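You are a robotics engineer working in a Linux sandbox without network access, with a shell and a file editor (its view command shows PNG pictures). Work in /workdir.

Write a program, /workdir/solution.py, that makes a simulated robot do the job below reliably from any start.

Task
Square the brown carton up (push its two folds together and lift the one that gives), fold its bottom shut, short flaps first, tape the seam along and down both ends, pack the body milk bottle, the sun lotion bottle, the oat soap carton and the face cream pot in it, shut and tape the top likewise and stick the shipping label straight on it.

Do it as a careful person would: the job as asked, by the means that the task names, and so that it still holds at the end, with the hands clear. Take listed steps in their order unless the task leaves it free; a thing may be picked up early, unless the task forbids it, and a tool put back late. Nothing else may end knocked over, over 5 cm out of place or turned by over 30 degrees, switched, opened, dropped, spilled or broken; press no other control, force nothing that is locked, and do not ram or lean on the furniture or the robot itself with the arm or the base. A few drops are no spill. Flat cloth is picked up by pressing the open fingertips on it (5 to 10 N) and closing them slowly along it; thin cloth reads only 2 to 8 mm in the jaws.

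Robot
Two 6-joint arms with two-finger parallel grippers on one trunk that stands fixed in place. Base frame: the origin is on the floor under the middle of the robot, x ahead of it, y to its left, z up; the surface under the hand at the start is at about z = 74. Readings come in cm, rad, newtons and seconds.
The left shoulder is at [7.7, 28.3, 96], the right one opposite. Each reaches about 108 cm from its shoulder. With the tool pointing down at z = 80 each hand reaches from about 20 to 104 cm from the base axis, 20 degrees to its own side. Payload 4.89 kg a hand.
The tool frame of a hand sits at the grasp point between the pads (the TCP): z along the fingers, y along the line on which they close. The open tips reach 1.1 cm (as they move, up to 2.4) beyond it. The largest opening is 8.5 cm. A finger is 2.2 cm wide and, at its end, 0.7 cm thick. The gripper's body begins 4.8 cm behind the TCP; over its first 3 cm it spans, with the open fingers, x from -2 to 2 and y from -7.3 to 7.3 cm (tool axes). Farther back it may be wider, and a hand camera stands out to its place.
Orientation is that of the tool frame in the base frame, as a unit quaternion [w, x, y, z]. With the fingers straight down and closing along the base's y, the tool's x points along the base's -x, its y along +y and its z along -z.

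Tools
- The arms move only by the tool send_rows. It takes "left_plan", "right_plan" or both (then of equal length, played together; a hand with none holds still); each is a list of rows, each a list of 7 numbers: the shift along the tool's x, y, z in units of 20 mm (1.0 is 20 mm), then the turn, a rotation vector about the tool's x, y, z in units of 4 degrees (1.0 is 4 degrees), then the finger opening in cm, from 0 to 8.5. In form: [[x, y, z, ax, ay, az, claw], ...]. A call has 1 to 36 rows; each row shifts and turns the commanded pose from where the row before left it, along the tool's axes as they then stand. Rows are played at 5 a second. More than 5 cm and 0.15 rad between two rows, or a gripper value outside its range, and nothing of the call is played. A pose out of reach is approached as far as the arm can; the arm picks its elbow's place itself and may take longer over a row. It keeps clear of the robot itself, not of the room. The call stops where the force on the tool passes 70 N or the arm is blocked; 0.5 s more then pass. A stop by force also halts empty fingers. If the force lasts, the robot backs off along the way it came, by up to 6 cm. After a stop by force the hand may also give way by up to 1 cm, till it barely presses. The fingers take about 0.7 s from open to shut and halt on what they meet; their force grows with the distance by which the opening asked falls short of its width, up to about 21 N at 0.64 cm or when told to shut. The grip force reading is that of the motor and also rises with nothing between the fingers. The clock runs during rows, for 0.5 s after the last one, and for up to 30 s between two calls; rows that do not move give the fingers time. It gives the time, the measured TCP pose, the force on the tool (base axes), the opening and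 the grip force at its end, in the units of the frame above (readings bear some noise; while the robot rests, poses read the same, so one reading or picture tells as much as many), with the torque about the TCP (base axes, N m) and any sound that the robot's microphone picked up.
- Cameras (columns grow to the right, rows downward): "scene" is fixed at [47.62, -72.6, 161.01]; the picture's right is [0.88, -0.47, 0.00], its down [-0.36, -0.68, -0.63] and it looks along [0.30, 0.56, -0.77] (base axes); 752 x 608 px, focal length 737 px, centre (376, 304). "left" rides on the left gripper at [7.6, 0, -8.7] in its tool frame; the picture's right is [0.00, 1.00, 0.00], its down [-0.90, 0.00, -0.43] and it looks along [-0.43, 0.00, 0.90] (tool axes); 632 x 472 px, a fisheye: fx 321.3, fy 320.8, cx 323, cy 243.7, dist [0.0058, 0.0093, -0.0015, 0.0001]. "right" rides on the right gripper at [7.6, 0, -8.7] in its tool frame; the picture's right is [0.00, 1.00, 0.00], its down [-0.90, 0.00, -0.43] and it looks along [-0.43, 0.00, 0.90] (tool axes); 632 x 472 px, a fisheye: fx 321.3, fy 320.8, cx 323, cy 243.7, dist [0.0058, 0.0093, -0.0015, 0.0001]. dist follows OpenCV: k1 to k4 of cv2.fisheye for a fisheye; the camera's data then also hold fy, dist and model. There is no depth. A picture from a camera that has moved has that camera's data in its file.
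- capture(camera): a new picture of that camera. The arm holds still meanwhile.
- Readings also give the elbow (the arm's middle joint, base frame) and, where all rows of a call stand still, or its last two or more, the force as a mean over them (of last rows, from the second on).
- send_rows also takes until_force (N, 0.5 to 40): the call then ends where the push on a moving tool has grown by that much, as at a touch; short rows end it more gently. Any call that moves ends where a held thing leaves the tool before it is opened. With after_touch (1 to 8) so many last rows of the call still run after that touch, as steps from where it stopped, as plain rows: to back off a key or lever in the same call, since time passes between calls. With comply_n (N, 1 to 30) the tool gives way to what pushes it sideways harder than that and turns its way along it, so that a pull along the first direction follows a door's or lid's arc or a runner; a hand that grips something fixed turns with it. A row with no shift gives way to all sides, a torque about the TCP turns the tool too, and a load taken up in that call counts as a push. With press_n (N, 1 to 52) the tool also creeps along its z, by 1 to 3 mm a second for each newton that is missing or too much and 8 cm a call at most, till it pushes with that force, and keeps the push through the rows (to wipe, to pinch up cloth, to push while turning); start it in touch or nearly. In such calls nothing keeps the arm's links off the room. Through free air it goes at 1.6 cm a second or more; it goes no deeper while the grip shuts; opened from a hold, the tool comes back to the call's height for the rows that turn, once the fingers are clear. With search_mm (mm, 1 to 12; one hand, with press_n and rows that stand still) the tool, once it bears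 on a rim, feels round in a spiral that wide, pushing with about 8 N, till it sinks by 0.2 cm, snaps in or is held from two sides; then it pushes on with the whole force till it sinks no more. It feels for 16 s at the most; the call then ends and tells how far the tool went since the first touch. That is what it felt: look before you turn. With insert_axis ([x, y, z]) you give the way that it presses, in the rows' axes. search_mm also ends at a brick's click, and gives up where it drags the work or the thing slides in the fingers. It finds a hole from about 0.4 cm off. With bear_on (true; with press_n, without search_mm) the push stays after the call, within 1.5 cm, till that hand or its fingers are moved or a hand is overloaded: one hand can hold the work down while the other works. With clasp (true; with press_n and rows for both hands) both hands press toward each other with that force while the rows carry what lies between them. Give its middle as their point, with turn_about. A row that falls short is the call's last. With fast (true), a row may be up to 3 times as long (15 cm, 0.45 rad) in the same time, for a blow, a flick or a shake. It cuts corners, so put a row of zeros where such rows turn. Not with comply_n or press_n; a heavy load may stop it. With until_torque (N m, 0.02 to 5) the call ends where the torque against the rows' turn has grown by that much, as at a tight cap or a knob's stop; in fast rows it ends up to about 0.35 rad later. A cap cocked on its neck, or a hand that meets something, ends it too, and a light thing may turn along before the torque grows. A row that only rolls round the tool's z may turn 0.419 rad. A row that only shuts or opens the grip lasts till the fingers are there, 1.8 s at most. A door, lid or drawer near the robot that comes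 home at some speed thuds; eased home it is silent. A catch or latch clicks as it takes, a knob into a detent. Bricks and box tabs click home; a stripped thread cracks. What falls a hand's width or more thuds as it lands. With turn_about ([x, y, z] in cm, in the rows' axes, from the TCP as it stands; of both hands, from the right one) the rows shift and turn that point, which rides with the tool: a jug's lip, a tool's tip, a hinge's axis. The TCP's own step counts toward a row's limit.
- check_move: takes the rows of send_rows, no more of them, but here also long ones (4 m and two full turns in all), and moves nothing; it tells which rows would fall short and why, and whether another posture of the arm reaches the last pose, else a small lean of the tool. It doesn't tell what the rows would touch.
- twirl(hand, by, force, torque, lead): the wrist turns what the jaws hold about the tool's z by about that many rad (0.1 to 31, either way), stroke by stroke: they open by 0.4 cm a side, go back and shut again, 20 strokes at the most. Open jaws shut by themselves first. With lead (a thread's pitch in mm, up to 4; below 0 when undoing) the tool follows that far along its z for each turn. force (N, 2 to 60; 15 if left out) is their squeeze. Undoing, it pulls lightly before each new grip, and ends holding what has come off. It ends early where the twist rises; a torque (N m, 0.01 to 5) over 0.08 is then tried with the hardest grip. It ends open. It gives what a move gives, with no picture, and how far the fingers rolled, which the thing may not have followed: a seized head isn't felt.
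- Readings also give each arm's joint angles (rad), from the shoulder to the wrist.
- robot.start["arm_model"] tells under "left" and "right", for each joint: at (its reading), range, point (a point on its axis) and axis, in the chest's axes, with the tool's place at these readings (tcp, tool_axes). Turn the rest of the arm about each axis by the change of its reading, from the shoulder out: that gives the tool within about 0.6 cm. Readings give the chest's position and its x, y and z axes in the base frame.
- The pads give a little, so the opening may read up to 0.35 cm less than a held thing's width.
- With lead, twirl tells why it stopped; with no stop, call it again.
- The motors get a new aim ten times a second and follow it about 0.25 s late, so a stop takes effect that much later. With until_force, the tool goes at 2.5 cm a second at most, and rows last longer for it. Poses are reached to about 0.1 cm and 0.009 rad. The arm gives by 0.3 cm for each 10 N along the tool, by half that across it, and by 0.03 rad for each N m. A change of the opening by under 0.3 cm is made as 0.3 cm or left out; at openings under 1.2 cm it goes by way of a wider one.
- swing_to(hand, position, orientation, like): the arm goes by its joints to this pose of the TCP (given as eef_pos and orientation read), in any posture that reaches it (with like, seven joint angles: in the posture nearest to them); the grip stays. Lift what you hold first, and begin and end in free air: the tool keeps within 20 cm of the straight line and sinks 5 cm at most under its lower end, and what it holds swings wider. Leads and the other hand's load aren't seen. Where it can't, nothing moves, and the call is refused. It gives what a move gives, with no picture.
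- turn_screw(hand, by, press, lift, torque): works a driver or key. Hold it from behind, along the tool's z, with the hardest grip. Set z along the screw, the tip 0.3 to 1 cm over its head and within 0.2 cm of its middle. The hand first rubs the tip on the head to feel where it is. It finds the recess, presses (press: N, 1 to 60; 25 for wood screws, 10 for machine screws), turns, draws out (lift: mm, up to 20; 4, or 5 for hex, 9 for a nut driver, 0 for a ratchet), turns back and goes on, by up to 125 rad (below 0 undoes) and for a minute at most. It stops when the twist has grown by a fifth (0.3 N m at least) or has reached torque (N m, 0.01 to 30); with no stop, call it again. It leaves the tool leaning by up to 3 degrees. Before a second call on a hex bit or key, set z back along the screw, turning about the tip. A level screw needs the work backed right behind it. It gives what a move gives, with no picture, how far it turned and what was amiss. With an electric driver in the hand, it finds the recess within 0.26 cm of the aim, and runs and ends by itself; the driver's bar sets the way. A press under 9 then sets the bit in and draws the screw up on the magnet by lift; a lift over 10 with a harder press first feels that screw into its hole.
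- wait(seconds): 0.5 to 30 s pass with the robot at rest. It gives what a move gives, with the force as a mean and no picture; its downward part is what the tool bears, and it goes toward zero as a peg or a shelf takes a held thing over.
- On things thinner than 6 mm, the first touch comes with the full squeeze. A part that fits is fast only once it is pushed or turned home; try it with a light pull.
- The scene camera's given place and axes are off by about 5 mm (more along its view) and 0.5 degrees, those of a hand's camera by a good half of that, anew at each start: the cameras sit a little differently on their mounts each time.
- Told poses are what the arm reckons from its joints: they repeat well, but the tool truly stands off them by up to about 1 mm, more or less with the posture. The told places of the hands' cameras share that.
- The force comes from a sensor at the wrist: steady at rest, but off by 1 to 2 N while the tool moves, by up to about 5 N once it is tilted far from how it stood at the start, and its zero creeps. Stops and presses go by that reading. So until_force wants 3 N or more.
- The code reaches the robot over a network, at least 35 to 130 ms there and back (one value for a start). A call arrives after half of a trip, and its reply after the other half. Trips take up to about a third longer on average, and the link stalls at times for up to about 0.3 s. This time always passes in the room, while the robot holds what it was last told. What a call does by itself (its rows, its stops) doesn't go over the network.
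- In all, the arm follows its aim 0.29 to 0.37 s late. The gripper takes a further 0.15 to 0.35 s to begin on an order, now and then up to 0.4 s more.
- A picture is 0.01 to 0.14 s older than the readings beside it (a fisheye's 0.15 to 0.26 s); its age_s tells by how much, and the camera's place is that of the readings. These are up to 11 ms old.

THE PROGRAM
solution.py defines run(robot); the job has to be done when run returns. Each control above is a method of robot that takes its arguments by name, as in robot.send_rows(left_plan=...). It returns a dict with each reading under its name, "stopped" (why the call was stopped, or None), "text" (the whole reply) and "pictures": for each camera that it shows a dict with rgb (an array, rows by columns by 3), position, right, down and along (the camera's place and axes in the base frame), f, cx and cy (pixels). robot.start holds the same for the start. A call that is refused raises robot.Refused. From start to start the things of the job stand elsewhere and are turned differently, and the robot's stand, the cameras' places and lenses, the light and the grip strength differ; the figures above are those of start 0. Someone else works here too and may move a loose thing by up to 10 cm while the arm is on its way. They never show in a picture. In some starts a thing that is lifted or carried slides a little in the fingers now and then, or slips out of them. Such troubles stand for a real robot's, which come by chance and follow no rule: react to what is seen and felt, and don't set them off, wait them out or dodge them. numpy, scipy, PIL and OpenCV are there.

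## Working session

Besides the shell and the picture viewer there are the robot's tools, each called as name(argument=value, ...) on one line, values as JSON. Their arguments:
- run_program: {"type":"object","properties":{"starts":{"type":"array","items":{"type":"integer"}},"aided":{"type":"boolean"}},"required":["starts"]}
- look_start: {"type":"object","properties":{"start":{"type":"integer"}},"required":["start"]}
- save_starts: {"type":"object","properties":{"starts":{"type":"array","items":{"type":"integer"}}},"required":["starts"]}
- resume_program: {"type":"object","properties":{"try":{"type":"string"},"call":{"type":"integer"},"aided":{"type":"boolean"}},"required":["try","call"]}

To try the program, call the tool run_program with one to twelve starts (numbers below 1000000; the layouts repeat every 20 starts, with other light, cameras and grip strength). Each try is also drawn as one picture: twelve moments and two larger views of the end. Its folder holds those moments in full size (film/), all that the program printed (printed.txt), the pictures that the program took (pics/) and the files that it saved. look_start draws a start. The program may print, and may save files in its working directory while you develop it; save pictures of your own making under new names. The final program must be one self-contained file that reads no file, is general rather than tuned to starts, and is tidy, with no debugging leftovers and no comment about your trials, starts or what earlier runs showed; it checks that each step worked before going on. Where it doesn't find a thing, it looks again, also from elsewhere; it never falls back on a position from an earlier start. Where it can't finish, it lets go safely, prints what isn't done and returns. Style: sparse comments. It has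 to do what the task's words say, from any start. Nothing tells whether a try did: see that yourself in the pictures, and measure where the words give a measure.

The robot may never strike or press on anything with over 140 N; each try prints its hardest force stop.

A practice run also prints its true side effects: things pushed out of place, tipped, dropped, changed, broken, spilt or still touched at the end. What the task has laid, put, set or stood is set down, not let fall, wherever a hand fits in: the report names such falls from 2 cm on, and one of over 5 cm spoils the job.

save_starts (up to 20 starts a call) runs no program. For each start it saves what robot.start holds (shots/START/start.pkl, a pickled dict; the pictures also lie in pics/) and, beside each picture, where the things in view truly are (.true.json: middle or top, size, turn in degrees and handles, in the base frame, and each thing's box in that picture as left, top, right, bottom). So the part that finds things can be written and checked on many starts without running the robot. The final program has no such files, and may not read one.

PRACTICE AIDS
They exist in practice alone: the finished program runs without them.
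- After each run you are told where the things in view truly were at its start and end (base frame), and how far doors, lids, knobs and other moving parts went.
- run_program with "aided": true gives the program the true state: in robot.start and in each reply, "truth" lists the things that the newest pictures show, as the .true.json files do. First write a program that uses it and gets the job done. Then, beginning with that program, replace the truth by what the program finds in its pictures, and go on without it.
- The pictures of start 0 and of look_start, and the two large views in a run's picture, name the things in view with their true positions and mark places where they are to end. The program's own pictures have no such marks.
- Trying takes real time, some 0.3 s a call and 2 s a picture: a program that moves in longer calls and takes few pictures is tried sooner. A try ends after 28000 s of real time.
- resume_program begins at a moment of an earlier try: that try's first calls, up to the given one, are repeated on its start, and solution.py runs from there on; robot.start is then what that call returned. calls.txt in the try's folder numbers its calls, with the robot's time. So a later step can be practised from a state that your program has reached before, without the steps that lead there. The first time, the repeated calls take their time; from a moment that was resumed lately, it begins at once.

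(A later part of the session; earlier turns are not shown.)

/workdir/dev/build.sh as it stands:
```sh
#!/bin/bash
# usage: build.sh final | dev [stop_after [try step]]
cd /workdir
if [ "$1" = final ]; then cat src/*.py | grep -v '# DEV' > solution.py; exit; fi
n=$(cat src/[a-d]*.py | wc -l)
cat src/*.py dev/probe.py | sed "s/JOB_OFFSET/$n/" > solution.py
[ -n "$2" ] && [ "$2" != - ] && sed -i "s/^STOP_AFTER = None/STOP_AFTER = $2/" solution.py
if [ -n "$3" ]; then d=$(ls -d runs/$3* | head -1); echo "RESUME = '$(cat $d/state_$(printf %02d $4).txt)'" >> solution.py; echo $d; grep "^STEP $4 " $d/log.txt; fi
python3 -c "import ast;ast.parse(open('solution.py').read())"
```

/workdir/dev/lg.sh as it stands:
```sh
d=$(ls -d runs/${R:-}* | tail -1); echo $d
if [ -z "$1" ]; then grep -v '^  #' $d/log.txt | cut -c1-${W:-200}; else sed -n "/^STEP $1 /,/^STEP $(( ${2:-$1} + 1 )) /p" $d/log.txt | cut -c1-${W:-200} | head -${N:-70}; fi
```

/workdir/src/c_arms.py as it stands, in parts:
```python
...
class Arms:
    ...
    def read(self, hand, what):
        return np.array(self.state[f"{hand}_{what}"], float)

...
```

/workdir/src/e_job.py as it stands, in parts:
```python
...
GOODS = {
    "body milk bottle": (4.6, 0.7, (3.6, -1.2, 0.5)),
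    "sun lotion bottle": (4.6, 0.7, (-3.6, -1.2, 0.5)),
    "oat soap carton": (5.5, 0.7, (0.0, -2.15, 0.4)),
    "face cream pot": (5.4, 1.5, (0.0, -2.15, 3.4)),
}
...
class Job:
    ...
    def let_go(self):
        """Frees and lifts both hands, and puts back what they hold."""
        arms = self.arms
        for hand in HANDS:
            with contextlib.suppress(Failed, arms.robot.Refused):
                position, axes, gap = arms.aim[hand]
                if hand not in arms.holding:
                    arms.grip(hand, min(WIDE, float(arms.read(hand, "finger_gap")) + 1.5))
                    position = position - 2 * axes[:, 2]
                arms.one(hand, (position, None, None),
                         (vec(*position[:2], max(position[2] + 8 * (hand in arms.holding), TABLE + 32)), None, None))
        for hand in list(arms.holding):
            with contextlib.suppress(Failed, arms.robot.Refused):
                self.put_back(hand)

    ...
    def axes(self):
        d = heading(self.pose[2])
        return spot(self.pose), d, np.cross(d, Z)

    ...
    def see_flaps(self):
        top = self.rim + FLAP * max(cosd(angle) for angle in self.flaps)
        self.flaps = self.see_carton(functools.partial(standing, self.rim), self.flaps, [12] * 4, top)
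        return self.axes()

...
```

resume_program(try="035_start8", call=181, aided=true)

```text
start 8: the program ran to its end; ended at 532 s after 84 calls; force stops 0; side effects: none; picture: runs/036_start8/film.png
truly, at the start (base frame, cm): brown carton middle [54.8, 6.2, 74.2], turned -90.0 degrees; body milk bottle middle [70.2, 44.4, 75.7], turned -35.0 degrees; brown carton inside top [50.3, 6.2, 81.8], turned -90.0 degrees; sun lotion bottle middle [77.1, 39.6, 75.7], turned -35.0 degrees; oat soap carton middle [62.2, 32.8, 75.9], turned -35.0 degrees; face cream pot middle [69.1, 28.0, 76.4], turned -35.0 degrees; shipping label middle [56.3, -44.0, 81.5], turned -90.0 degrees; brown carton back wall middle [54.8, -8.8, 75.1], turned to 178.0 degrees (shut 90.0, open 0.0); brown carton right wall middle [54.8, -12.3, 74.4], turned to 2.0 degrees (shut 90.0, open 0.0); brown carton back top flap middle [63.7, -8.8, 75.1], turned to 0.0 degrees (shut 90.0, open 0.0); brown carton back bottom flap middle [45.9, -8.8, 75.1], turned to 0.0 degrees (shut 90.0, open 0.0); brown carton right top flap middle [63.3, -12.3, 74.4], turned to -0.0 degrees (shut 90.0, open 0.0); brown carton right bottom flap middle [46.3, -12.3, 74.4], turned to -0.0 degrees (shut 90.0, open 0.0); yellow kit tray middle [69.9, 36.6, 74.9], turned -35.0 degrees; red tape gun middle [56.8, -29.5, 76.9], turned 0.0 degrees; brown carton front top flap middle [63.7, 6.2, 74.2], turned to 0.0 degrees (shut 90.0, open 0.0)
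truly, at the end (base frame, cm): brown carton middle [60.7, 4.0, 79.2], turned 158.0 degrees; body milk bottle middle [72.6, 47.6, 76.5], turned -38.0 degrees; sun lotion bottle middle [77.1, 39.6, 75.7], turned -35.0 degrees; oat soap carton middle [62.2, 32.8, 75.9], turned -35.0 degrees; face cream pot middle [69.1, 28.0, 76.4], turned -35.0 degrees; shipping label middle [56.3, -44.0, 81.5], turned -90.0 degrees; yellow kit tray middle [69.9, 36.6, 74.9], turned -35.0 degrees; brown carton back top flap middle [66.6, 18.2, 88.1], turned to -0.7 degrees (shut 90.0, open 0.0); brown carton back wall middle [66.6, 18.2, 79.3], turned to 89.8 degrees (shut 90.0, open 0.0); brown carton back bottom flap middle [65.2, 14.6, 74.2], turned to 89.9 degrees (shut 90.0, open 0.0); brown carton right top flap middle [53.4, 15.3, 87.7], turned to 0.8 degrees (shut 90.0, open 0.0); brown carton right wall middle [53.3, 15.3, 79.2], turned to 90.2 degrees (shut 90.0, open 0.0); brown carton right bottom flap middle [56.9, 13.8, 74.6], turned to 89.8 degrees (shut 90.0, open 0.0); brown carton left top flap middle [74.0, 6.8, 87.7], turned to 0.0 degrees (shut 90.0, open 0.0); brown carton left bottom flap middle [70.5, 8.3, 74.6], turned to 89.8 degrees (shut 90.0, open 0.0); brown carton left wall middle [74.0, 6.8, 79.2], turned to 90.2 degrees (shut 90.0, open 0.0)
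truly, parts that move: brown carton back wall turns from 90 (shut) to 0 (open) degrees: 178 at the start, 89.8 to 178 on the way, 89.8 at the end; brown carton right wall turns from 90 (shut) to 0 (open) degrees: 2 at the start, 2 to 90.2 on the way, 90.2 at the end; brown carton back top flap turns from 90 (shut) to 0 (open) degrees: 0 at the start, -0.7 to 5.9 on the way, -0.7 at the end; brown carton back bottom flap turns from 90 (shut) to 0 (open) degrees: 0 at the start, 0 to 90.3 on the way, 89.9 at the end; brown carton right top flap turns from 90 (shut) to 0 (open) degrees: -0 at the start, -0 to 2.6 on the way, 0.8 at the end; brown carton right bottom flap turns from 90 (shut) to 0 (open) degrees: -0 at the start, -0 to 90.2 on the way, 89.8 at the end; brown carton front top flap turns from 90 (shut) to 0 (open) degrees: 0 at the start, -0.5 to 1.1 on the way, -0.3 at the end; brown carton front bottom flap turns from 90 (shut) to 0 (open) degrees: 52.8 at the start, 52.8 to 90.3 on the way, 90.1 at the end
Trying again: the body milk bottle doesn't go in
Trying again: the body milk bottle doesn't go in
Trying again: the body milk bottle doesn't go in
Stopped because the body milk bottle doesn't go in. Not done: pack the body milk bottle; pack the sun lotion bottle; pack the oat soap carton; pack the face cream pot; fold the top shut; tape the top; stick the label on.
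```

```bash
cd /workdir; dev/lg.sh | grep -v 'heard rip\|^SHARE.* 1.00'
```

```text
runs/036_start8
STEP 9 pack the body milk bottle: call 181, 379 s
SEE #184 find:109 body milk bottle: (69.6 43.6 54.9) share 0.96 true (69.6 43.6 55.0) err(-0.01 0.03 -0.10) (0.2s)
SEE #187 take:488 body milk bottle: (69.5 43.3 55.2) share 0.94 true (69.6 43.6 55.0) err(-0.30 -0.05 0.24) (0.2s)
FAILED #195 pack:521: the body milk bottle doesn't go in
SEE #205 find:109 body milk bottle: (71.0 45.4 54.3) share 0.98 true (71.0 45.5 55.0) err(-0.07 0.02 -0.72) (0.2s)
SEE #208 take:488 body milk bottle: (70.9 45.2 55.3) share 0.93 true (71.0 45.5 55.0) err(-0.36 -0.05 0.26) (0.2s)
FAILED #216 pack:521: the body milk bottle doesn't go in
SEE #226 find:109 body milk bottle: (70.9 45.6 50.5) share 0.98 true (71.0 45.6 51.0) err(-0.02 0.05 -0.52) (0.1s)
SEE #229 take:488 body milk bottle: (70.7 45.2 51.6) share 0.93 true (71.0 45.6 51.0) err(-0.47 -0.05 0.61) (0.2s)
FAILED #237 pack:521: the body milk bottle doesn't go in
SEE #247 find:109 body milk bottle: (71.5 46.4 51.1) share 0.98 true (71.6 46.4 52.0) err(-0.12 0.06 -0.91) (0.3s)
SEE #250 take:488 body milk bottle: (71.4 46.1 51.6) share 0.93 true (71.6 46.4 52.0) err(-0.41 -0.04 -0.37) (0.2s)
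FAILED #258 pack:521: the body milk bottle doesn't go in
END call 265, 532 s
```

```bash
cd /workdir; python3 - <<'E'
s=open('src/e_job.py').read()
s=s.replace('''        arms = self.arms
        c, d, n = self.axes()
        width, height, (along, across, floor) = GOODS[name]
''','''        arms = self.arms
        c, d, n = self.see_flaps()
        width, height, (along, across, floor) = GOODS[name]
''')
open('src/e_job.py','w').write(s)
E
dev/build.sh dev
```

```text
(no output)
```

run_program(starts=[9,3], aided=true)

```text
start 9: the program ran to its end; ended at 844 s after 412 calls; force stops 0; side effects: none; picture: runs/037_start9/film.png
truly, at the start (base frame, cm): brown carton middle [57.1, 3.0, 74.2], turned -88.0 degrees; body milk bottle middle [53.7, 43.9, 75.7], turned 20.0 degrees; brown carton inside top [52.7, 2.9, 81.8], turned -88.0 degrees; sun lotion bottle middle [61.7, 46.7, 75.7], turned 20.0 degrees; oat soap carton middle [58.4, 30.6, 75.9], turned 20.0 degrees; face cream pot middle [66.3, 33.5, 76.4], turned 20.0 degrees; shipping label middle [57.6, -44.8, 81.5], turned -101.0 degrees; brown carton back top flap middle [66.4, -11.7, 75.1], turned to 0.0 degrees (shut 90.0, open 0.0); red tape gun middle [63.9, -29.9, 76.9], turned -1.0 degrees; brown carton back wall middle [57.5, -12.0, 75.1], turned to 178.0 degrees (shut 90.0, open 0.0); yellow kit tray middle [59.9, 39.1, 74.9], turned 20.0 degrees; brown carton back bottom flap middle [48.7, -12.2, 75.1], turned to 0.0 degrees (shut 90.0, open 0.0); brown carton front top flap middle [66.0, 3.2, 74.2], turned to 0.0 degrees (shut 90.0, open 0.0); brown carton left top flap middle [65.5, 6.7, 74.8], turned to 0.0 degrees (shut 90.0, open 0.0); label feeder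 middle [60.1, -45.2, 77.7], turned -101.0 degrees; brown carton left wall middle [57.0, 6.5, 74.8], turned to 2.0 degrees (shut 90.0, open 0.0)
truly, at the end (base frame, cm): brown carton middle [58.6, -6.6, 79.2], turned 160.0 degrees; shipping label middle [60.2, -2.9, 84.5], turned -114.0 degrees; brown carton back top flap middle [61.9, 4.5, 84.3], turned to 90.1 degrees (shut 90.0, open 0.0); brown carton front top flap middle [59.9, -3.0, 84.3], turned to 90.2 degrees (shut 90.0, open 0.0); brown carton left top flap middle [67.7, -1.9, 83.9], turned to 89.9 degrees (shut 90.0, open 0.0); brown carton right top flap middle [54.0, 3.4, 83.9], turned to 89.9 degrees (shut 90.0, open 0.0); brown carton back wall middle [63.2, 8.1, 79.2], turned to 92.6 degrees (shut 90.0, open 0.0); red tape gun middle [64.2, -29.8, 76.9], turned 0.0 degrees; brown carton left wall middle [71.4, -3.1, 79.2], turned to 87.4 degrees (shut 90.0, open 0.0)
truly, parts that move: brown carton back top flap turns from 90 (shut) to 0 (open) degrees: 0 at the start, -103.4 to 90.3 on the way, 90.1 at the end; brown carton back wall turns from 90 (shut) to 0 (open) degrees: 178 at the start, 45 to 178 on the way, 92.6 at the end; brown carton back bottom flap turns from 90 (shut) to 0 (open) degrees: 0 at the start, 0 to 90.4 on the way, 90 at the end; brown carton front top flap turns from 90 (shut) to 0 (open) degrees: 0 at the start, -109.1 to 90.3 on the way, 90.2 at the end; brown carton left top flap turns from 90 (shut) to 0 (open) degrees: 0 at the start, 0 to 148 on the way, 89.9 at the end; brown carton left wall turns from 90 (shut) to 0 (open) degrees: 2 at the start, 2 to 135 on the way, 87.4 at the end; brown carton left bottom flap turns from 90 (shut) to 0 (open) degrees: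 0 at the start, -0.5 to 145.7 on the way, 89.7 at the end; brown carton front bottom flap turns from 90 (shut) to 0 (open) degrees: 0 at the start, 0 to 90.3 on the way, 90 at the end
Trying again: the long flaps catch on the short ones
The carton is packed, taped and labelled.

start 3: the program ran to its end; ended at 793 s after 405 calls; force stops 0; side effects: none; picture: runs/037_start3/film.png
truly, at the start (base frame, cm): brown carton middle [64.4, 21.7, 74.2], turned -34.0 degrees; body milk bottle middle [69.8, 50.4, 75.7], turned 83.0 degrees; brown carton inside top [62.0, 18.0, 81.8], turned -34.0 degrees; sun lotion bottle middle [70.7, 58.8, 75.7], turned 83.0 degrees; oat soap carton middle [83.7, 48.8, 75.9], turned 83.0 degrees; face cream pot middle [84.7, 57.2, 76.4], turned 83.0 degrees; shipping label middle [60.2, -33.0, 81.5], turned -95.0 degrees; red tape gun middle [65.8, -13.5, 76.9], turned 23.0 degrees; brown carton back bottom flap middle [72.0, 6.0, 75.1], turned to 0.0 degrees (shut 90.0, open 0.0); brown carton front bottom flap middle [59.5, 14.3, 74.2], turned to 0.0 degrees (shut 90.0, open 0.0); brown carton left bottom flap middle [56.8, 16.6, 74.8], turned to 0.0 degrees (shut 90.0, open 0.0); brown carton left top flap middle [66.2, 30.8, 74.8], turned to 0.0 degrees (shut 90.0, open 0.0); yellow kit tray middle [76.8, 53.9, 74.9], turned 83.0 degrees; brown carton back wall middle [76.9, 13.4, 75.1], turned to 178.0 degrees (shut 90.0, open 0.0); brown carton left wall middle [61.5, 23.7, 74.8], turned to 2.0 degrees (shut 90.0, open 0.0); brown carton front top flap middle [69.3, 29.1, 74.2], turned to 0.0 degrees (shut 90.0, open 0.0)
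truly, at the end (base frame, cm): brown carton middle [56.7, 3.2, 79.2], turned 160.0 degrees; shipping label middle [58.3, 6.7, 84.5], turned -116.0 degrees; brown carton back top flap middle [60.3, 14.2, 84.3], turned to 90.2 degrees (shut 90.0, open 0.0); brown carton left top flap middle [66.0, 7.9, 83.9], turned to 89.9 degrees (shut 90.0, open 0.0); brown carton front top flap middle [58.0, 6.8, 84.3], turned to 90.2 degrees (shut 90.0, open 0.0); brown carton back wall middle [61.6, 17.8, 79.2], turned to 91.8 degrees (shut 90.0, open 0.0); brown carton right top flap middle [52.3, 13.1, 83.9], turned to 89.9 degrees (shut 90.0, open 0.0); brown carton left wall middle [69.7, 6.7, 79.2], turned to 88.2 degrees (shut 90.0, open 0.0); red tape gun middle [65.8, -13.4, 76.9], turned 24.0 degrees; label feeder middle [62.7, -33.2, 77.7], turned -95.0 degrees
truly, parts that move: brown carton back bottom flap turns from 90 (shut) to 0 (open) degrees: 0 at the start, 0 to 90.3 on the way, 90 at the end; brown carton front bottom flap turns from 90 (shut) to 0 (open) degrees: 0 at the start, 0 to 90.3 on the way, 90 at the end; brown carton left bottom flap turns from 90 (shut) to 0 (open) degrees: 0 at the start, -0.2 to 147.1 on the way, 89.7 at the end; brown carton left top flap turns from 90 (shut) to 0 (open) degrees: 0 at the start, 0 to 147.3 on the way, 89.9 at the end; brown carton back wall turns from 90 (shut) to 0 (open) degrees: 178 at the start, 45 to 178 on the way, 91.8 at the end; brown carton left wall turns from 90 (shut) to 0 (open) degrees: 2 at the start, 2 to 135 on the way, 88.2 at the end; brown carton front top flap turns from 90 (shut) to 0 (open) degrees: 0 at the start, -106.4 to 90.3 on the way, 90.2 at the end; brown carton back top flap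 turns from 90 (shut) to 0 (open) degrees: 0 at the start, -105.2 to 90.3 on the way, 90.2 at the end
The carton is packed, taped and labelled.
```

```bash
cd /workdir; ls runs | tail -2
```

```text
037_start3
037_start9
```

```bash
cd /workdir; W=170 R=037_start9 dev/lg.sh | grep -v 'heard rip\|^SHARE.* 1.00\|search:97'; 
```

```text
runs/037_start9
STEP 0 find the things: call 0, 0 s
STEP 1 square the carton up: call 4, 4 s
FIT #23 see_carton:130 (57.58 -5.63 92.56 -0.15) share 0.94 |  (0.1s)
STEP 2 stand it bottom up: call 23, 50 s
FIT #27 see_carton:130 (57.58 -5.71 92.51 -0.23) share 0.95 |  (0.1s)
STEP 3 turn it to the hands: call 34, 72 s
FIT #38 see_carton:130 (59.00 0.03 89.14 0.83 0.67 1.24 1.06) share 0.81 | C(51.2 0.0 86.6)-91/90 mid(58.90 -0.05 86.60) W90 (0.3s)
FIT #48 see_carton:130 (59.17 -0.02 159.80 0.79 0.35 -0.27 2.85) share 0.94 | C(56.4 -7.4 86.6)-20/90 mid(59.05 -0.20 86.60) W90 (0.3s)
STEP 4 fold the bottom shut: call 48, 101 s
FIT #52 see_carton:130 (59.20 0.02 159.79 0.68 0.55 0.26 2.52) share 0.94 | C(56.4 -7.4 86.6)-20/90 mid(59.05 -0.20 86.60) W90 (0.3s)
FIT #63 see_carton:130 (58.74 0.25 159.87 85.30 88.92 -0.96 1.93) share 0.93 | C(55.8 -7.2 86.6)-21/90 mid(58.55 0.00 86.60) W90 Lb84 Rb94 (0.3s)
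FAILED #68 fold_long_flaps:323: the long flaps catch on the short ones
FIT #76 see_carton:130 (58.80 0.68 160.50 77.04 78.58 8.66 14.78) share 0.93 | C(55.9 -6.7 86.6)-20/90 mid(58.65 0.45 86.60) W89 Fb10 Bb14 Lb84 Rb94 Bt2 (0.4s)
FIT #87 see_carton:130 (58.79 0.91 159.78 85.59 89.11 8.27 11.17) share 0.93 | C(55.8 -6.5 86.6)-20/90 mid(58.65 0.65 86.60) W88 Fb10 Bb9 Lb88 Rb94 Bt2 (0.3s)
STOP #94 220s fold_long_flaps:320 of 10 rows: stopped in row 5 (right hand): the held thing left the tool; the commanded pose is now the measured one heard None
STEP 5 tape the bottom: call 95, 222 s
FIT #99 see_carton:130 (59.68 3.28 159.46 89.36 89.51 46.94 53.19) share 0.89 | C(56.7 -3.9 86.6)-20/90 mid(59.65 3.15 86.60) W87 Fb44 Bb53 Lb89 Rb94 Bt2 (0.5s)
SEE #104 find:109 tape gun: (67.8 -28.9 0.1) share 0.83 true None  (0.1s)
SEE #107 take_gun:363 tape gun: (67.9 -28.8 1.1) share 0.88 true (67.3 -29.3 -1.0) err(0.58 0.45 2.10) (0.1s)
FIT #115 see_roller:388 (9.13 20.04) share 0.51 | C(56.8 -3.9 86.6)-20/90 mid(59.70 3.20 86.60) W87 Fb90 Bb90 Lb90 Rb94 Bt2 (0.0s)
GUN true sag 10.1 grip (-20.30 3.48 -0.36)
FIT #118 see_roller:388 (9.29 20.07) share 0.60 | C(56.7 -3.9 86.6)-20/90 mid(59.65 3.20 86.60) W87 Fb90 Bb90 Lb90 Rb94 Bt2 (0.0s)
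GUN true sag 10.3 grip (-20.31 3.41 -0.40)
STOP #130 284s lay_tape:432 of 23 rows: stopped in row 4 (left hand): the held thing left the tool; the commanded pose is now the measured one heard None
STOP #140 313s roll:406 of 18 rows: None heard snap
STOP #141 314s lay_tape:442 of 8 rows: stopped in row 4 (left hand): the held thing left the tool; the commanded pose is now the measured one heard None
FIT #151 see_carton:130 (59.98 3.37 160.00 90.00 90.01 90.00 90.00) share 0.92 | C(56.9 -3.7 86.6)-20/90 mid(59.80 3.40 86.60) W87 Fb90 Bb90 Lb90 Rb94 (0.4s)
SHARE is_taped:453 0.98
STEP 6 tip the carton on its end: call 155, 341 s
FIT #159 see_carton:130 (59.97 3.35 159.80 90.00 90.01 89.99 89.99) share 0.93 | C(56.9 -3.7 86.6)-20/90 mid(59.80 3.40 86.60) W87 Fb90 Bb90 Lb90 Rb94 (0.5s)
STEP 7 set it upright: call 166, 364 s
FIT #170 see_carton:130 (61.23 0.05 159.95) share 0.90 | C(58.3 -7.2 85.3)69/87 mid(61.00 0.00 85.35) W87 Fb90 Bb90 Lb90 (0.1s)
STEP 8 spread the top flaps: call 177, 386 s
FIT #181 see_carton:130 (61.27 -0.19 160.06 0.89 1.08 1.66 0.86) share 0.93 | C(58.8 -7.3 79.2)159/90 mid(61.30 -0.05 79.20) W88 Fb90 Bb90 Rb91 (0.2s)
FIT #190 see_carton:130 (61.10 -0.73 160.47 0.31 2.09 -62.70 -57.63) share 0.94 | C(58.5 -8.1 79.2)160/90 mid(60.90 -0.80 79.20) W88 Fb90 Bb90 Ft-63 Bt-60 (0.3s)
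STEP 9 pack the body milk bottle: call 190, 410 s
FIT #194 see_carton:130 (61.13 -0.77 160.36 -0.29 2.31 -62.05 -58.37) share 0.94 | C(58.5 -8.1 79.2)160/90 mid(60.90 -0.80 79.20) W88 Fb90 Bb90 Ft-63 Bt-60 (0.3s)
SEE #197 find:109 body milk bottle: (53.9 42.8 108.7) share 0.95 true (54.0 43.0 110.0) err(-0.15 0.19 -1.27) (0.3s)
SEE #200 take:488 body milk bottle: (54.1 42.6 108.7) share 0.92 true (54.0 43.0 110.0) err(-0.38 0.06 -1.33) (0.2s)
SEE #213 pack:525 body milk bottle: (57.6 -1.2 -109.9) share 0.95 true (57.8 -0.9 70.0) err(-0.34 0.10 -179.90) (0.1s)
STEP 10 pack the sun lotion bottle: call 213, 450 s
FIT #217 see_carton:130 (61.12 -0.84 160.78 -0.39 1.94 -61.49 -59.25) share 0.90 | C(58.5 -8.1 79.2)160/90 mid(60.90 -0.80 79.20) W88 Fb90 Bb90 Ft-63 Bt-60 (0.2s)
SEE #220 find:109 sun lotion bottle: (61.9 45.6 109.2) share 0.96 true (62.0 45.8 110.0) err(-0.07 0.19 -0.84) (0.1s)
SEE #223 take:488 sun lotion bottle: (62.0 45.5 108.6) share 0.92 true (62.0 45.8 110.0) err(-0.28 0.10 -1.41) (0.1s)
SEE #236 pack:525 sun lotion bottle: (63.9 -3.6 -108.3) share 0.96 true (64.1 -3.4 72.0) err(-0.28 0.12 179.72) (0.1s)
STEP 11 pack the oat soap carton: call 236, 491 s
FIT #240 see_carton:130 (61.11 -0.90 160.61 -0.31 2.01 -61.01 -59.19) share 0.87 | C(58.5 -8.1 79.2)160/90 mid(60.90 -0.80 79.20) W88 Fb90 Bb90 Ft-63 Bt-60 (0.2s)
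SEE #248 find:109 oat soap carton: (58.2 30.5 -70.1) share 0.87 true (58.4 30.6 110.0) err(-0.04 0.18 -0.05) (0.0s)
SEE #251 take:488 oat soap carton: (58.5 30.5 -70.0) share 0.94 true (58.4 30.6 110.0) err(-0.14 -0.02 -0.05) (0.0s)
SEE #264 pack:525 oat soap carton: (60.2 -3.1 -108.9) share 0.97 true (60.5 -2.8 71.0) err(-0.37 0.15 0.09) (0.1s)
STEP 12 pack the face cream pot: call 264, 544 s
FIT #268 see_carton:130 (60.42 -0.47 159.93 0.25 2.60 -63.17 -57.17) share 0.82 | C(57.7 -7.8 79.2)159/90 mid(60.10 -0.50 79.20) W88 Fb90 Bb90 Ft-63 Bt-59 (0.2s)
SEE #271 find:109 face cream pot: (66.2 33.6 -169.3) share 0.70 true (66.3 33.5 110.0) err(0.12 0.02 0.00) (0.0s)
SEE #274 take:488 face cream pot: (66.5 33.6 -177.6) share 0.68 true (66.3 33.5 110.0) err(0.00 -0.16 0.00) (0.1s)
SEE #287 pack:525 face cream pot: (59.4 -3.5 -163.5) share 0.71 true (59.8 -2.7 109.0) err(-0.59 0.60 0.00) (0.0s)
STEP 13 fold the top shut: call 287, 582 s
FIT #291 see_carton:130 (60.35 -0.56 160.08 0.10 2.62 -60.95 -58.40) share 0.81 | C(57.7 -7.8 79.2)159/90 mid(60.10 -0.50 79.20) W88 Fb90 Bb90 Ft-63 Bt-59 (0.3s)
FIT #302 see_carton:130 (60.45 -0.58 159.95 86.31 85.81 -61.40 -58.77) share 0.88 | C(57.8 -7.9 79.2)159/90 mid(60.25 -0.60 79.20) W88 Fb90 Bb90 Ft-63 Bt-59 Lt90 Rt87 (0.
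STEP 14 tape the top: call 309, 648 s
FIT #313 see_carton:130 (60.93 0.78 160.12 89.91 90.02 49.10 48.21) share 0.89 | C(58.4 -6.7 79.2)160/90 mid(60.75 0.65 79.20) W88 Fb90 Bb90 Lb90 Ft46 Bt48 Lt90 Rt89 (0.4
SEE #318 find:109 tape gun: (68.0 -28.9 0.5) share 0.84 true None  (0.1s)
SEE #321 take_gun:363 tape gun: (67.7 -29.0 0.8) share 0.87 true (67.5 -29.1 0.0) err(0.20 0.09 0.77) (0.1s)
FIT #329 see_roller:388 (9.44 19.99) share 0.49 | C(58.4 -6.7 79.2)160/90 mid(60.75 0.65 79.20) Fb90 Bb90 Ft90 Bt90 Lt90 Rt90 (0.0s)
GUN true sag 10.2 grip (-20.21 3.39 -0.37)
FIT #332 see_roller:388 (9.28 19.97) share 0.61 | C(58.4 -6.7 79.2)160/90 mid(60.75 0.65 79.20) Fb90 Bb90 Ft90 Bt90 Lt90 Rt90 (0.0s)
GUN true sag 10.3 grip (-20.27 3.37 -0.37)
STOP #346 710s lay_tape:432 of 23 rows: stopped in row 3 (left hand): the held thing left the tool; the commanded pose is now the measured one heard None
STOP #356 738s roll:406 of 17 rows: None heard snap
STOP #357 739s lay_tape:442 of 8 rows: stopped in row 4 (left hand): the held thing left the tool; the commanded pose is now the measured one heard None
FIT #367 see_carton:130 (61.04 0.82 160.65 90.80 91.64 90.21 91.14) share 0.92 | C(58.5 -6.6 79.2)160/90 mid(60.85 0.75 79.20) W87 Fb90 Bb90 Lb90 Ft90 Bt90 Lt90 Rt90 (0.5
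STEP 15 stick the label on: call 371, 765 s
FIT #375 see_carton:130 (60.93 0.74 160.74 90.86 92.55 91.65 93.19) share 0.93 | C(58.5 -6.6 79.2)160/90 mid(60.85 0.75 79.20) W87 Fb90 Bb90 Lb90 Ft90 Bt90 Lt90 Rt90 (0.4
SEE #379 find:109 label: (57.6 -44.9 -10.1) share 0.88 true (57.6 -44.8 -11.0) err(0.05 -0.06 0.85) (0.1s)
FIT #386 label:566 (0.32 0.01 -4.67) share 0.88 | C(58.5 -6.6 79.2)160/90 mid(60.85 0.75 79.20) W87 Fb90 Bb90 Lb90 Ft90 Bt90 Lt90 Rt90 (0.0s)
STOP #399 823s label:578 of 6 rows: stopped in row 4 (left hand): the held thing left the tool; the commanded pose is now the measured one heard None
FIT #408 label:581 (60.14 -3.07 155.41) share 0.98 | C(58.6 -6.6 79.2)160/90 mid(60.90 0.75 79.20) W87 Fb90 Bb90 Lb90 Ft90 Bt90 Lt90 Rt90 (0.0s)
STEP 16 take the hands away: call 408, 837 s
END call 412, 844 s
```

View /workdir/runs/037_start9/film.png

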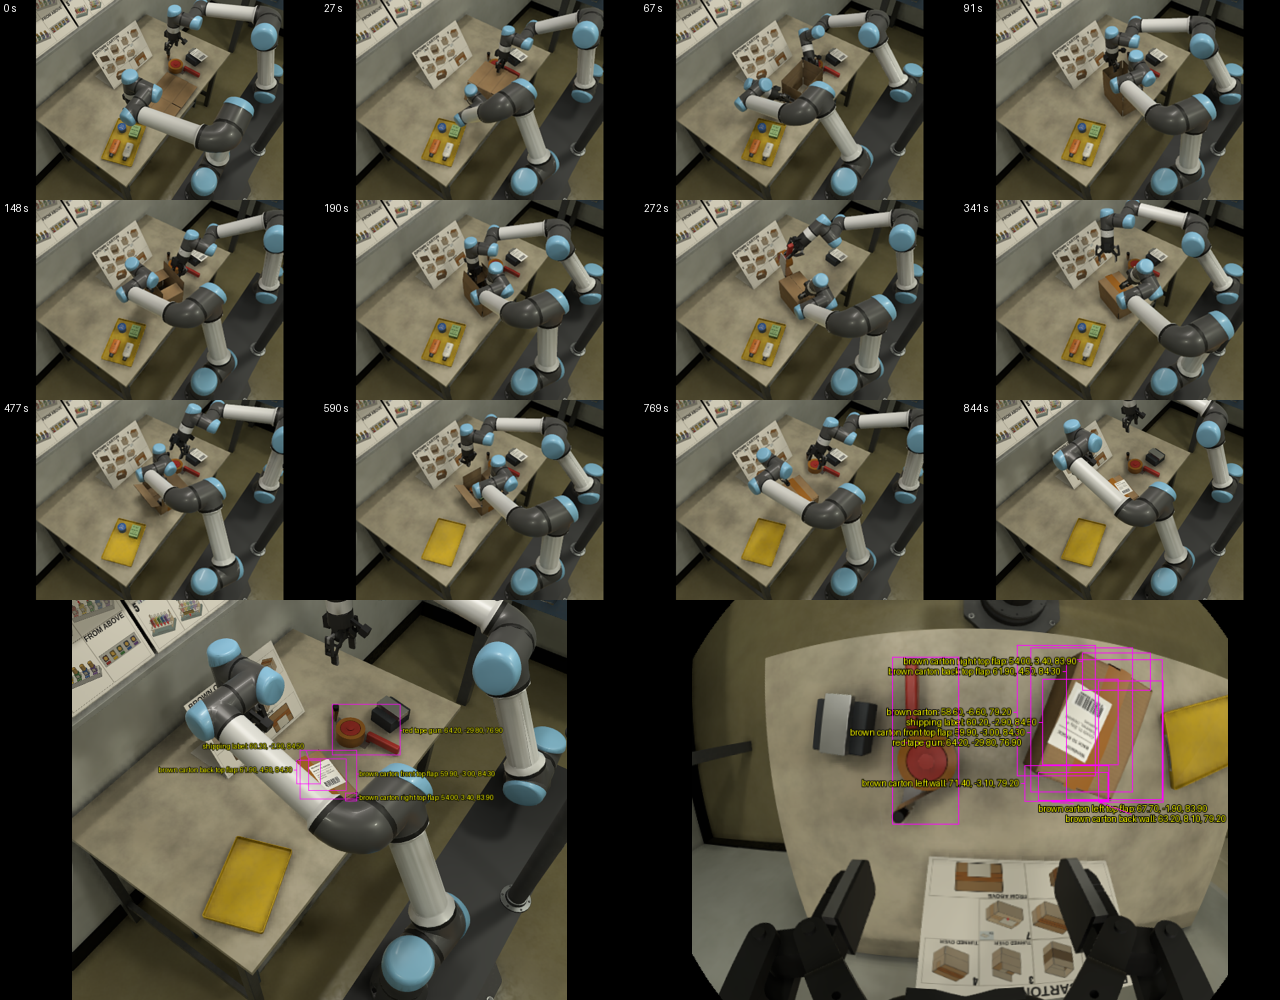

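```bash
cd /workdir; W=210 R=037_start9 dev/lg.sh 4 | sed -n '6,60p' | grep -v 'see_carton:12' | sed 's/C([^)]*)//' ;  W=170 R=037_start3 dev/lg.sh | grep -v 'heard rip\|^SHARE.* 1.00\|search:97\|left the tool\|^SEE' | sed 's/C([^)]*)//'
```

```text
  #53 109s fold_short_flaps:293 l(45.1 5.2 103.3) F(0.7 -0.5 0.7) g0.0 r(73.2 -5.1 103.4) F(0.0 -0.1 0.5) g0.0 -20/90 mid(59.05 -0.20 86.60) W90 
  #54 111s fold_short_flaps:294 l(45.0 5.2 98.4) F(0.7 -0.4 0.4) g0.0 r(73.4 -5.2 98.4) F(0.0 0.2 0.7) g0.0 -20/90 mid(59.05 -0.20 86.60) W90 
  #55 115s fold_short_flaps:295 l(52.6 2.4 94.3) F(-1.8 1.9 5.2) g0.0 r(65.7 -2.4 94.4) F(1.3 -1.0 4.6) g0.0 -21/90 mid(58.45 0.00 86.60) W90 Lb85 Rb82 
  #56 118s fold_short_flaps:296 l(51.6 2.8 90.6) F(2.0 -0.1 4.5) g0.0 r(66.8 -2.7 90.6) F(-2.8 2.0 3.9) g0.0 -21/90 mid(58.45 0.00 86.60) W90 Lb138 Rb155 
  #57 132s fold_short_flaps:297 wait l(51.6 2.8 90.6) F(2.0 -0.4 3.8) g0.0 r(66.8 -2.7 90.6) F(-2.7 1.8 3.6) g0.0 -21/90 mid(58.45 0.00 86.60) W90 Lb138 Rb155 
  #58 135s fold_short_flaps:298 l(52.4 2.5 97.4) F(0.8 -0.3 0.3) g0.0 r(66.0 -2.5 97.4) F(-1.0 0.9 -0.1) g0.0 -21/90 mid(58.55 0.00 86.60) W90 Lb84 Rb94 
  #59 136s fold_short_flaps:299 l(51.8 2.7 105.4) F(0.4 0.5 0.4) g0.0 r(66.5 -2.7 105.4) F(-0.7 -0.3 0.2) g0.0 -21/90 mid(58.55 0.00 86.60) W90 Lb84 Rb94 
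FIT #63 see_carton:130 (58.74 0.25 159.87 85.30 88.92 -0.96 1.93) share 0.93 | -21/90 mid(58.55 0.00 86.60) W90 Lb84 Rb94 (0.3s)
  #64 144s fold_long_flaps:311 l(62.7 11.0 102.5) F(0.5 -0.8 0.3) g5.0 r(54.8 -10.4 102.5) F(0.4 0.4 0.2) g5.0 -21/90 mid(58.55 0.00 86.60) W90 Lb84 Rb94 
  #65 146s fold_long_flaps:312 l(62.7 11.0 95.2) F(1.0 -0.4 0.1) g5.0 r(54.8 -10.4 95.1) F(0.6 1.3 0.0) g5.0 -21/90 mid(58.55 0.00 86.60) W90 Lb84 Rb94 
  #66 148s fold_long_flaps:313 l(62.2 9.7 96.1) F(0.3 0.3 0.1) g5.0 r(55.2 -9.2 96.0) F(-0.6 0.4 -0.5) g5.0 -21/90 mid(58.55 0.00 86.60) W90 Lb84 Rb94 
  #67 150s fold_long_flaps:316 l(61.7 8.1 97.2) F(1.4 1.7 4.0) g5.1 r(55.9 -7.4 96.9) F(-1.6 -1.2 -1.6) g5.0 -20/91 mid(58.75 0.70 86.80) W89 Fb15 Bb26 Lb84 Rb94 Bt2 ['stopped in row 9 (left ha
  #68 152s fold_long_flaps:322 l(62.7 11.0 96.5) F(0.5 -0.3 -0.2) g5.0 r(54.8 -10.4 96.7) F(-0.7 0.6 -0.1) g5.0 -20/90 mid(58.65 0.45 86.60) W89 Fb10 Bb14 Lb84 Rb94 Bt2 
FAILED #68 fold_long_flaps:323: the long flaps catch on the short ones
  #69 153s let_go:68 l(62.6 10.9 96.5) F(0.5 -0.4 0.0) g6.5 -20/90 mid(58.65 0.45 86.60) W89 Fb10 Bb14 Lb84 Rb94 Bt2 
  #70 155s let_go:70 l(62.7 11.3 105.9) F(0.6 -0.1 0.0) g6.5 -20/90 mid(58.65 0.45 86.60) W89 Fb10 Bb14 Lb84 Rb94 Bt2 
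  #71 156s let_go:68 r(54.8 -10.4 96.7) F(-0.8 0.5 0.2) g6.5 -20/90 mid(58.65 0.45 86.60) W89 Fb10 Bb14 Lb84 Rb94 Bt2 
  #72 158s let_go:70 r(54.7 -10.9 106.2) F(-0.6 0.8 0.6) g6.5 -20/90 mid(58.65 0.45 86.60) W89 Fb10 Bb14 Lb84 Rb94 Bt2 
FIT #76 see_carton:130 (58.80 0.68 160.50 77.04 78.58 8.66 14.78) share 0.93 | -20/90 mid(58.65 0.45 86.60) W89 Fb10 Bb14 Lb84 Rb94 Bt2 (0.4s)
  #77 166s fold_short_flaps:293 l(44.8 5.7 103.2) F(0.9 0.0 0.6) g0.0 r(73.0 -4.3 103.4) F(-0.2 -0.5 0.1) g0.0 -20/90 mid(58.65 0.45 86.60) W89 Fb10 Bb14 Lb84 Rb94 Bt2 
  #78 169s fold_short_flaps:294 l(44.5 5.7 98.3) F(0.7 0.0 1.1) g0.0 r(73.2 -4.3 98.5) F(-0.9 0.5 0.5) g0.0 -20/90 mid(58.65 0.45 86.60) W89 Fb10 Bb14 Lb84 Rb94 Bt2 
  #79 172s fold_short_flaps:295 l(52.3 2.9 94.1) F(0.0 0.4 1.3) g0.0 r(65.4 -1.6 94.2) F(-0.3 -0.6 0.3) g0.0 -20/90 mid(58.65 0.45 86.60) W89 Fb10 Bb14 Lb88 Rb94 Bt2 
  #80 175s fold_short_flaps:296 l(51.2 3.3 90.5) F(2.2 -0.2 3.8) g0.0 r(66.5 -2.0 90.5) F(-1.9 1.0 1.8) g0.0 -20/90 mid(58.65 0.55 86.60) W88 Fb10 Bb9 Lb146 Rb149 Bt2 
  #81 190s fold_short_flaps:297 wait l(51.2 3.3 90.4) F(2.4 -0.3 3.6) g0.0 -20/90 mid(58.65 0.55 86.60) W88 Fb10 Bb9 Lb146 Rb149 Bt2 
  #82 192s fold_short_flaps:298 l(52.0 3.1 97.3) F(1.1 -0.2 0.5) g0.0 r(65.7 -1.7 97.4) F(0.4 -0.2 -0.7) g0.0 -20/90 mid(58.65 0.65 86.60) W88 Fb10 Bb9 Lb88 Rb94 Bt2 
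  #83 193s fold_short_flaps:299 l(51.3 3.4 105.3) F(1.2 0.2 0.5) g0.0 r(66.3 -2.0 105.4) F(-0.2 0.9 -0.6) g0.0 -20/90 mid(58.65 0.65 86.60) W88 Fb10 Bb9 Lb88 Rb94 Bt2 
FIT #87 see_carton:130 (58.79 0.91 159.78 85.59 89.11 8.27 11.17) share 0.93 | -20/90 mid(58.65 0.65 86.60) W88 Fb10 Bb9 Lb88 Rb94 Bt2 (0.3s)
  #88 201s fold_long_flaps:311 l(62.7 11.5 102.5) F(0.3 0.2 0.8) g5.0 r(54.9 -9.6 102.5) F(-0.1 0.4 0.3) g5.0 -20/90 mid(58.65 0.65 86.60) W88 Fb10 Bb9 Lb88 Rb94 Bt2 
  #89 203s fold_long_flaps:312 l(62.7 11.5 95.1) F(1.0 -0.1 0.2) g5.0 r(54.9 -9.6 95.2) F(-0.6 0.1 -0.3) g5.0 -20/90 mid(58.65 0.65 86.60) W88 Fb10 Bb9 Lb88 Rb94 Bt2 
  #90 205s fold_long_flaps:313 l(62.4 10.4 96.1) F(0.3 0.3 -0.3) g5.0 r(55.3 -8.5 96.2) F(-0.1 0.1 0.1) g5.0 -20/90 mid(58.65 0.65 86.60) W88 Fb10 Bb9 Lb88 Rb94 Bt2 
  #91 208s fold_long_flaps:316 l(60.8 6.1 96.8) F(2.6 4.1 2.6) g5.0 r(57.0 -4.4 96.9) F(-2.2 -4.6 1.9) g5.0 -20/90 mid(59.65 3.20 86.60) W88 Fb25 Bb60 Lb88 Rb94 Bt4 
  #92 210s fold_long_flaps:318 l(60.1 4.3 94.1) F(1.9 2.7 8.3) g5.0 r(57.6 -2.4 94.7) F(-1.6 -1.1 19.0) g5.2 -20/90 mid(59.60 3.00 86.60) W88 Fb76 Bb90 Lb91 Rb94 Bt2 
  #93 219s fold_long_flaps:319 wait l(60.1 4.3 94.1) F(1.8 2.6 8.3) g5.1 r(57.6 -2.4 94.6) F(-1.3 -1.0 18.9) g5.2 -20/90 mid(59.60 3.00 86.60) W88 Fb76 Bb90 Lb91 Rb94 Bt2 
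STOP #94 220s fold_long_flaps:320 of 10 rows: stopped in row 5 (right hand): the held thing left the tool; the commanded pose is now the measured one heard None
  #95 222s fold_long_flaps:320 l(62.0 9.7 99.7) F(0.1 -0.1 -0.1) g5.0 r(55.6 -7.9 99.8) F(-0.2 0.1 -0.1) g5.0 -20/90 mid(59.65 3.15 86.60) W87 Fb44 Bb53 Lb89 Rb94 Bt2 
STEP 5 tape the bottom: call 95, 222 s
runs/037_start3
STEP 0 find the things: call 0, 0 s
STEP 1 square the carton up: call 8, 10 s
FIT #43 see_carton:130 (70.05 18.08 101.12 -0.95) share 0.94 | -79/0 mid(69.95 18.35 81.85) W88 (0.1s)
STEP 2 stand it bottom up: call 43, 80 s
FIT #47 see_carton:130 (70.02 18.23 101.36 -0.69) share 0.94 | -79/0 mid(69.95 18.35 81.85) W88 (0.1s)
STEP 3 turn it to the hands: call 55, 102 s
FIT #59 see_carton:130 (58.90 9.88 89.65 5.06 4.88 0.77 0.29) share 0.82 | -90/90 mid(58.95 10.00 86.60) W90 (0.4s)
FIT #69 see_carton:130 (59.12 10.07 160.85 -0.26 0.84 3.34 4.74) share 0.95 | -19/90 mid(59.00 10.10 86.60) W89 (0.3s)
STEP 4 fold the bottom shut: call 69, 129 s
FIT #73 see_carton:130 (59.13 10.00 160.46 -0.77 0.99 3.57 3.64) share 0.95 | -19/90 mid(59.00 10.10 86.60) W89 (0.3s)
FIT #84 see_carton:130 (59.30 9.88 160.94 85.50 85.82 1.93 3.71) share 0.94 | -19/90 mid(59.30 9.95 86.60) W89 Lb89 Rb87 (0.4s)
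STEP 5 tape the bottom: call 91, 190 s
FIT #95 see_carton:130 (59.60 10.98 161.78 88.28 86.72 59.37 52.61) share 0.93 | -19/90 mid(59.70 11.10 86.60) W88 Fb53 Bb53 Lb89 Rb88 Bt2 (0.4s)
FIT #111 see_roller:388 (9.02 20.34) share 0.60 | -19/90 mid(59.70 11.00 86.60) W88 Fb90 Bb90 Lb90 (0.0s)
GUN true sag 9.3 grip (-20.39 3.51 -0.36)
FIT #114 see_roller:388 (9.16 20.32) share 0.65 | -19/90 mid(59.70 11.00 86.60) W88 Fb90 Bb90 Lb90 (0.0s)
GUN true sag 9.3 grip (-20.40 3.45 -0.34)
STOP #136 276s roll:406 of 18 rows: None heard snap
FIT #147 see_carton:130 (59.79 11.21 161.40 90.24 90.34 90.49 90.01) share 0.94 | -19/90 mid(59.90 11.30 86.60) W88 Fb90 Bb90 Lb90 Rb90 (0.6s)
STEP 6 tip the carton on its end: call 151, 303 s
FIT #155 see_carton:130 (59.82 11.22 161.07 90.25 90.37 90.50 90.01) share 0.95 | -19/90 mid(59.90 11.30 86.60) W88 Fb90 Bb90 Lb90 Rb90 (0.5s)
STEP 7 set it upright: call 162, 326 s
FIT #166 see_carton:130 (61.08 10.19 161.11) share 0.92 | 69/88 mid(61.00 9.90 85.35) W88 Fb90 Bb90 Lb90 (0.1s)
STEP 8 spread the top flaps: call 174, 348 s
FIT #178 see_carton:130 (60.83 10.03 159.60 0.54 2.01 3.63 5.05) share 0.96 | 159/90 mid(60.75 10.05 79.20) W88 Fb90 Bb90 (0.3s)
FIT #187 see_carton:130 (60.78 9.75 160.18 -0.20 2.50 -64.25 -65.57) share 0.94 | 160/90 mid(60.65 9.90 79.20) W88 Fb90 Bb90 Ft-61 Bt-60 (0.2s)
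STEP 9 pack the body milk bottle: call 187, 370 s
FIT #191 see_carton:130 (60.73 9.79 160.33 0.26 2.17 -62.97 -65.65) share 0.94 | 160/90 mid(60.65 9.90 79.20) W88 Fb90 Bb90 Ft-61 Bt-60 (0.3s)
STEP 10 pack the sun lotion bottle: call 210, 412 s
FIT #214 see_carton:130 (60.77 9.81 160.22 0.23 1.99 -63.59 -64.53) share 0.90 | 160/90 mid(60.65 9.90 79.20) W88 Fb90 Bb90 Ft-61 Bt-60 (0.3s)
STEP 11 pack the oat soap carton: call 233, 453 s
FIT #237 see_carton:130 (60.78 9.73 160.33 -0.59 1.90 -62.23 -64.22) share 0.87 | 160/90 mid(60.65 9.90 79.20) W88 Fb90 Bb90 Ft-61 Bt-60 (0.3s)
STEP 12 pack the face cream pot: call 261, 506 s
FIT #265 see_carton:130 (58.81 10.30 160.02 2.59 -0.43 -62.93 -66.62) share 0.83 | 159/90 mid(59.00 10.40 79.20) W88 Fb90 Bb90 Ft-61 Bt-60 (0.3s)
STEP 13 fold the top shut: call 284, 543 s
FIT #288 see_carton:130 (58.92 10.37 160.23 1.69 0.13 -64.23 -65.09) share 0.82 | 159/90 mid(59.00 10.40 79.20) W88 Fb90 Bb90 Ft-61 Bt-60 (0.3s)
FIT #299 see_carton:130 (58.94 10.30 159.93 85.38 86.04 -62.59 -64.24) share 0.87 | 159/90 mid(59.00 10.35 79.20) W88 Fb90 Bb90 Ft-61 Bt-60 Lt89 Rt89 (0.5
STEP 14 tape the top: call 306, 606 s
FIT #310 see_carton:130 (58.95 10.31 160.02 89.91 90.00 50.82 49.59) share 0.91 | 160/90 mid(59.05 10.50 79.20) W88 Fb90 Bb90 Ft47 Bt47 Lt89 Rt89 (0.4s)
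FIT #326 see_roller:388 (9.61 20.27) share 0.57 | 160/90 mid(59.05 10.50 79.20) Fb90 Bb90 Ft90 Bt90 Lt90 Rt90 (0.0s)
GUN true sag 10.1 grip (-20.36 3.50 -0.31)
FIT #329 see_roller:388 (9.49 20.27) share 0.63 | 160/90 mid(59.05 10.50 79.20) Fb90 Bb90 Ft90 Bt90 Lt90 Rt90 (0.0s)
GUN true sag 10.1 grip (-20.31 3.48 -0.35)
STOP #349 690s roll:406 of 17 rows: None heard snap
FIT #360 see_carton:130 (59.15 10.47 159.85 90.00 90.00 90.00 90.01) share 0.94 | 160/90 mid(59.15 10.50 79.20) W88 Fb90 Bb90 Ft90 Bt90 Lt90 Rt90 (0.4s)
STEP 15 stick the label on: call 364, 715 s
FIT #368 see_carton:130 (59.17 10.45 159.48 90.26 90.15 90.29 89.98) share 0.94 | 160/90 mid(59.15 10.50 79.20) W88 Fb90 Bb90 Ft90 Bt90 Lt90 Rt90 (0.6s)
FIT #379 label:566 (0.19 0.23 -5.33) share 0.87 | 160/90 mid(59.15 10.50 79.20) W88 Fb90 Bb90 Ft90 Bt90 Lt90 Rt90 (0.0s)
FIT #401 label:581 (58.35 6.79 153.99) share 0.98 | 160/90 mid(59.15 10.50 79.20) W88 Fb90 Bb90 Ft90 Bt90 Lt90 Rt90 (0.0s)
STEP 16 take the hands away: call 401, 786 s
END call 405, 793 s
```

```bash
cd /workdir; python3 - <<'E'
import cv2,glob,numpy as np
rows=[]
for r in ('037_start9','037_start3'):
    d='runs/%s/'%r; L=sorted(glob.glob(d+'pics/*_left.png')); F=sorted(glob.glob(d+'fit_*.png'))
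    rows.append(np.hstack([cv2.imread(L[-3]),cv2.resize(cv2.imread(F[-2]),(472,472)),cv2.imread(L[-2])]))
cv2.imwrite('view/a.png',np.vstack(rows))
E
```

```text
(no output)
```

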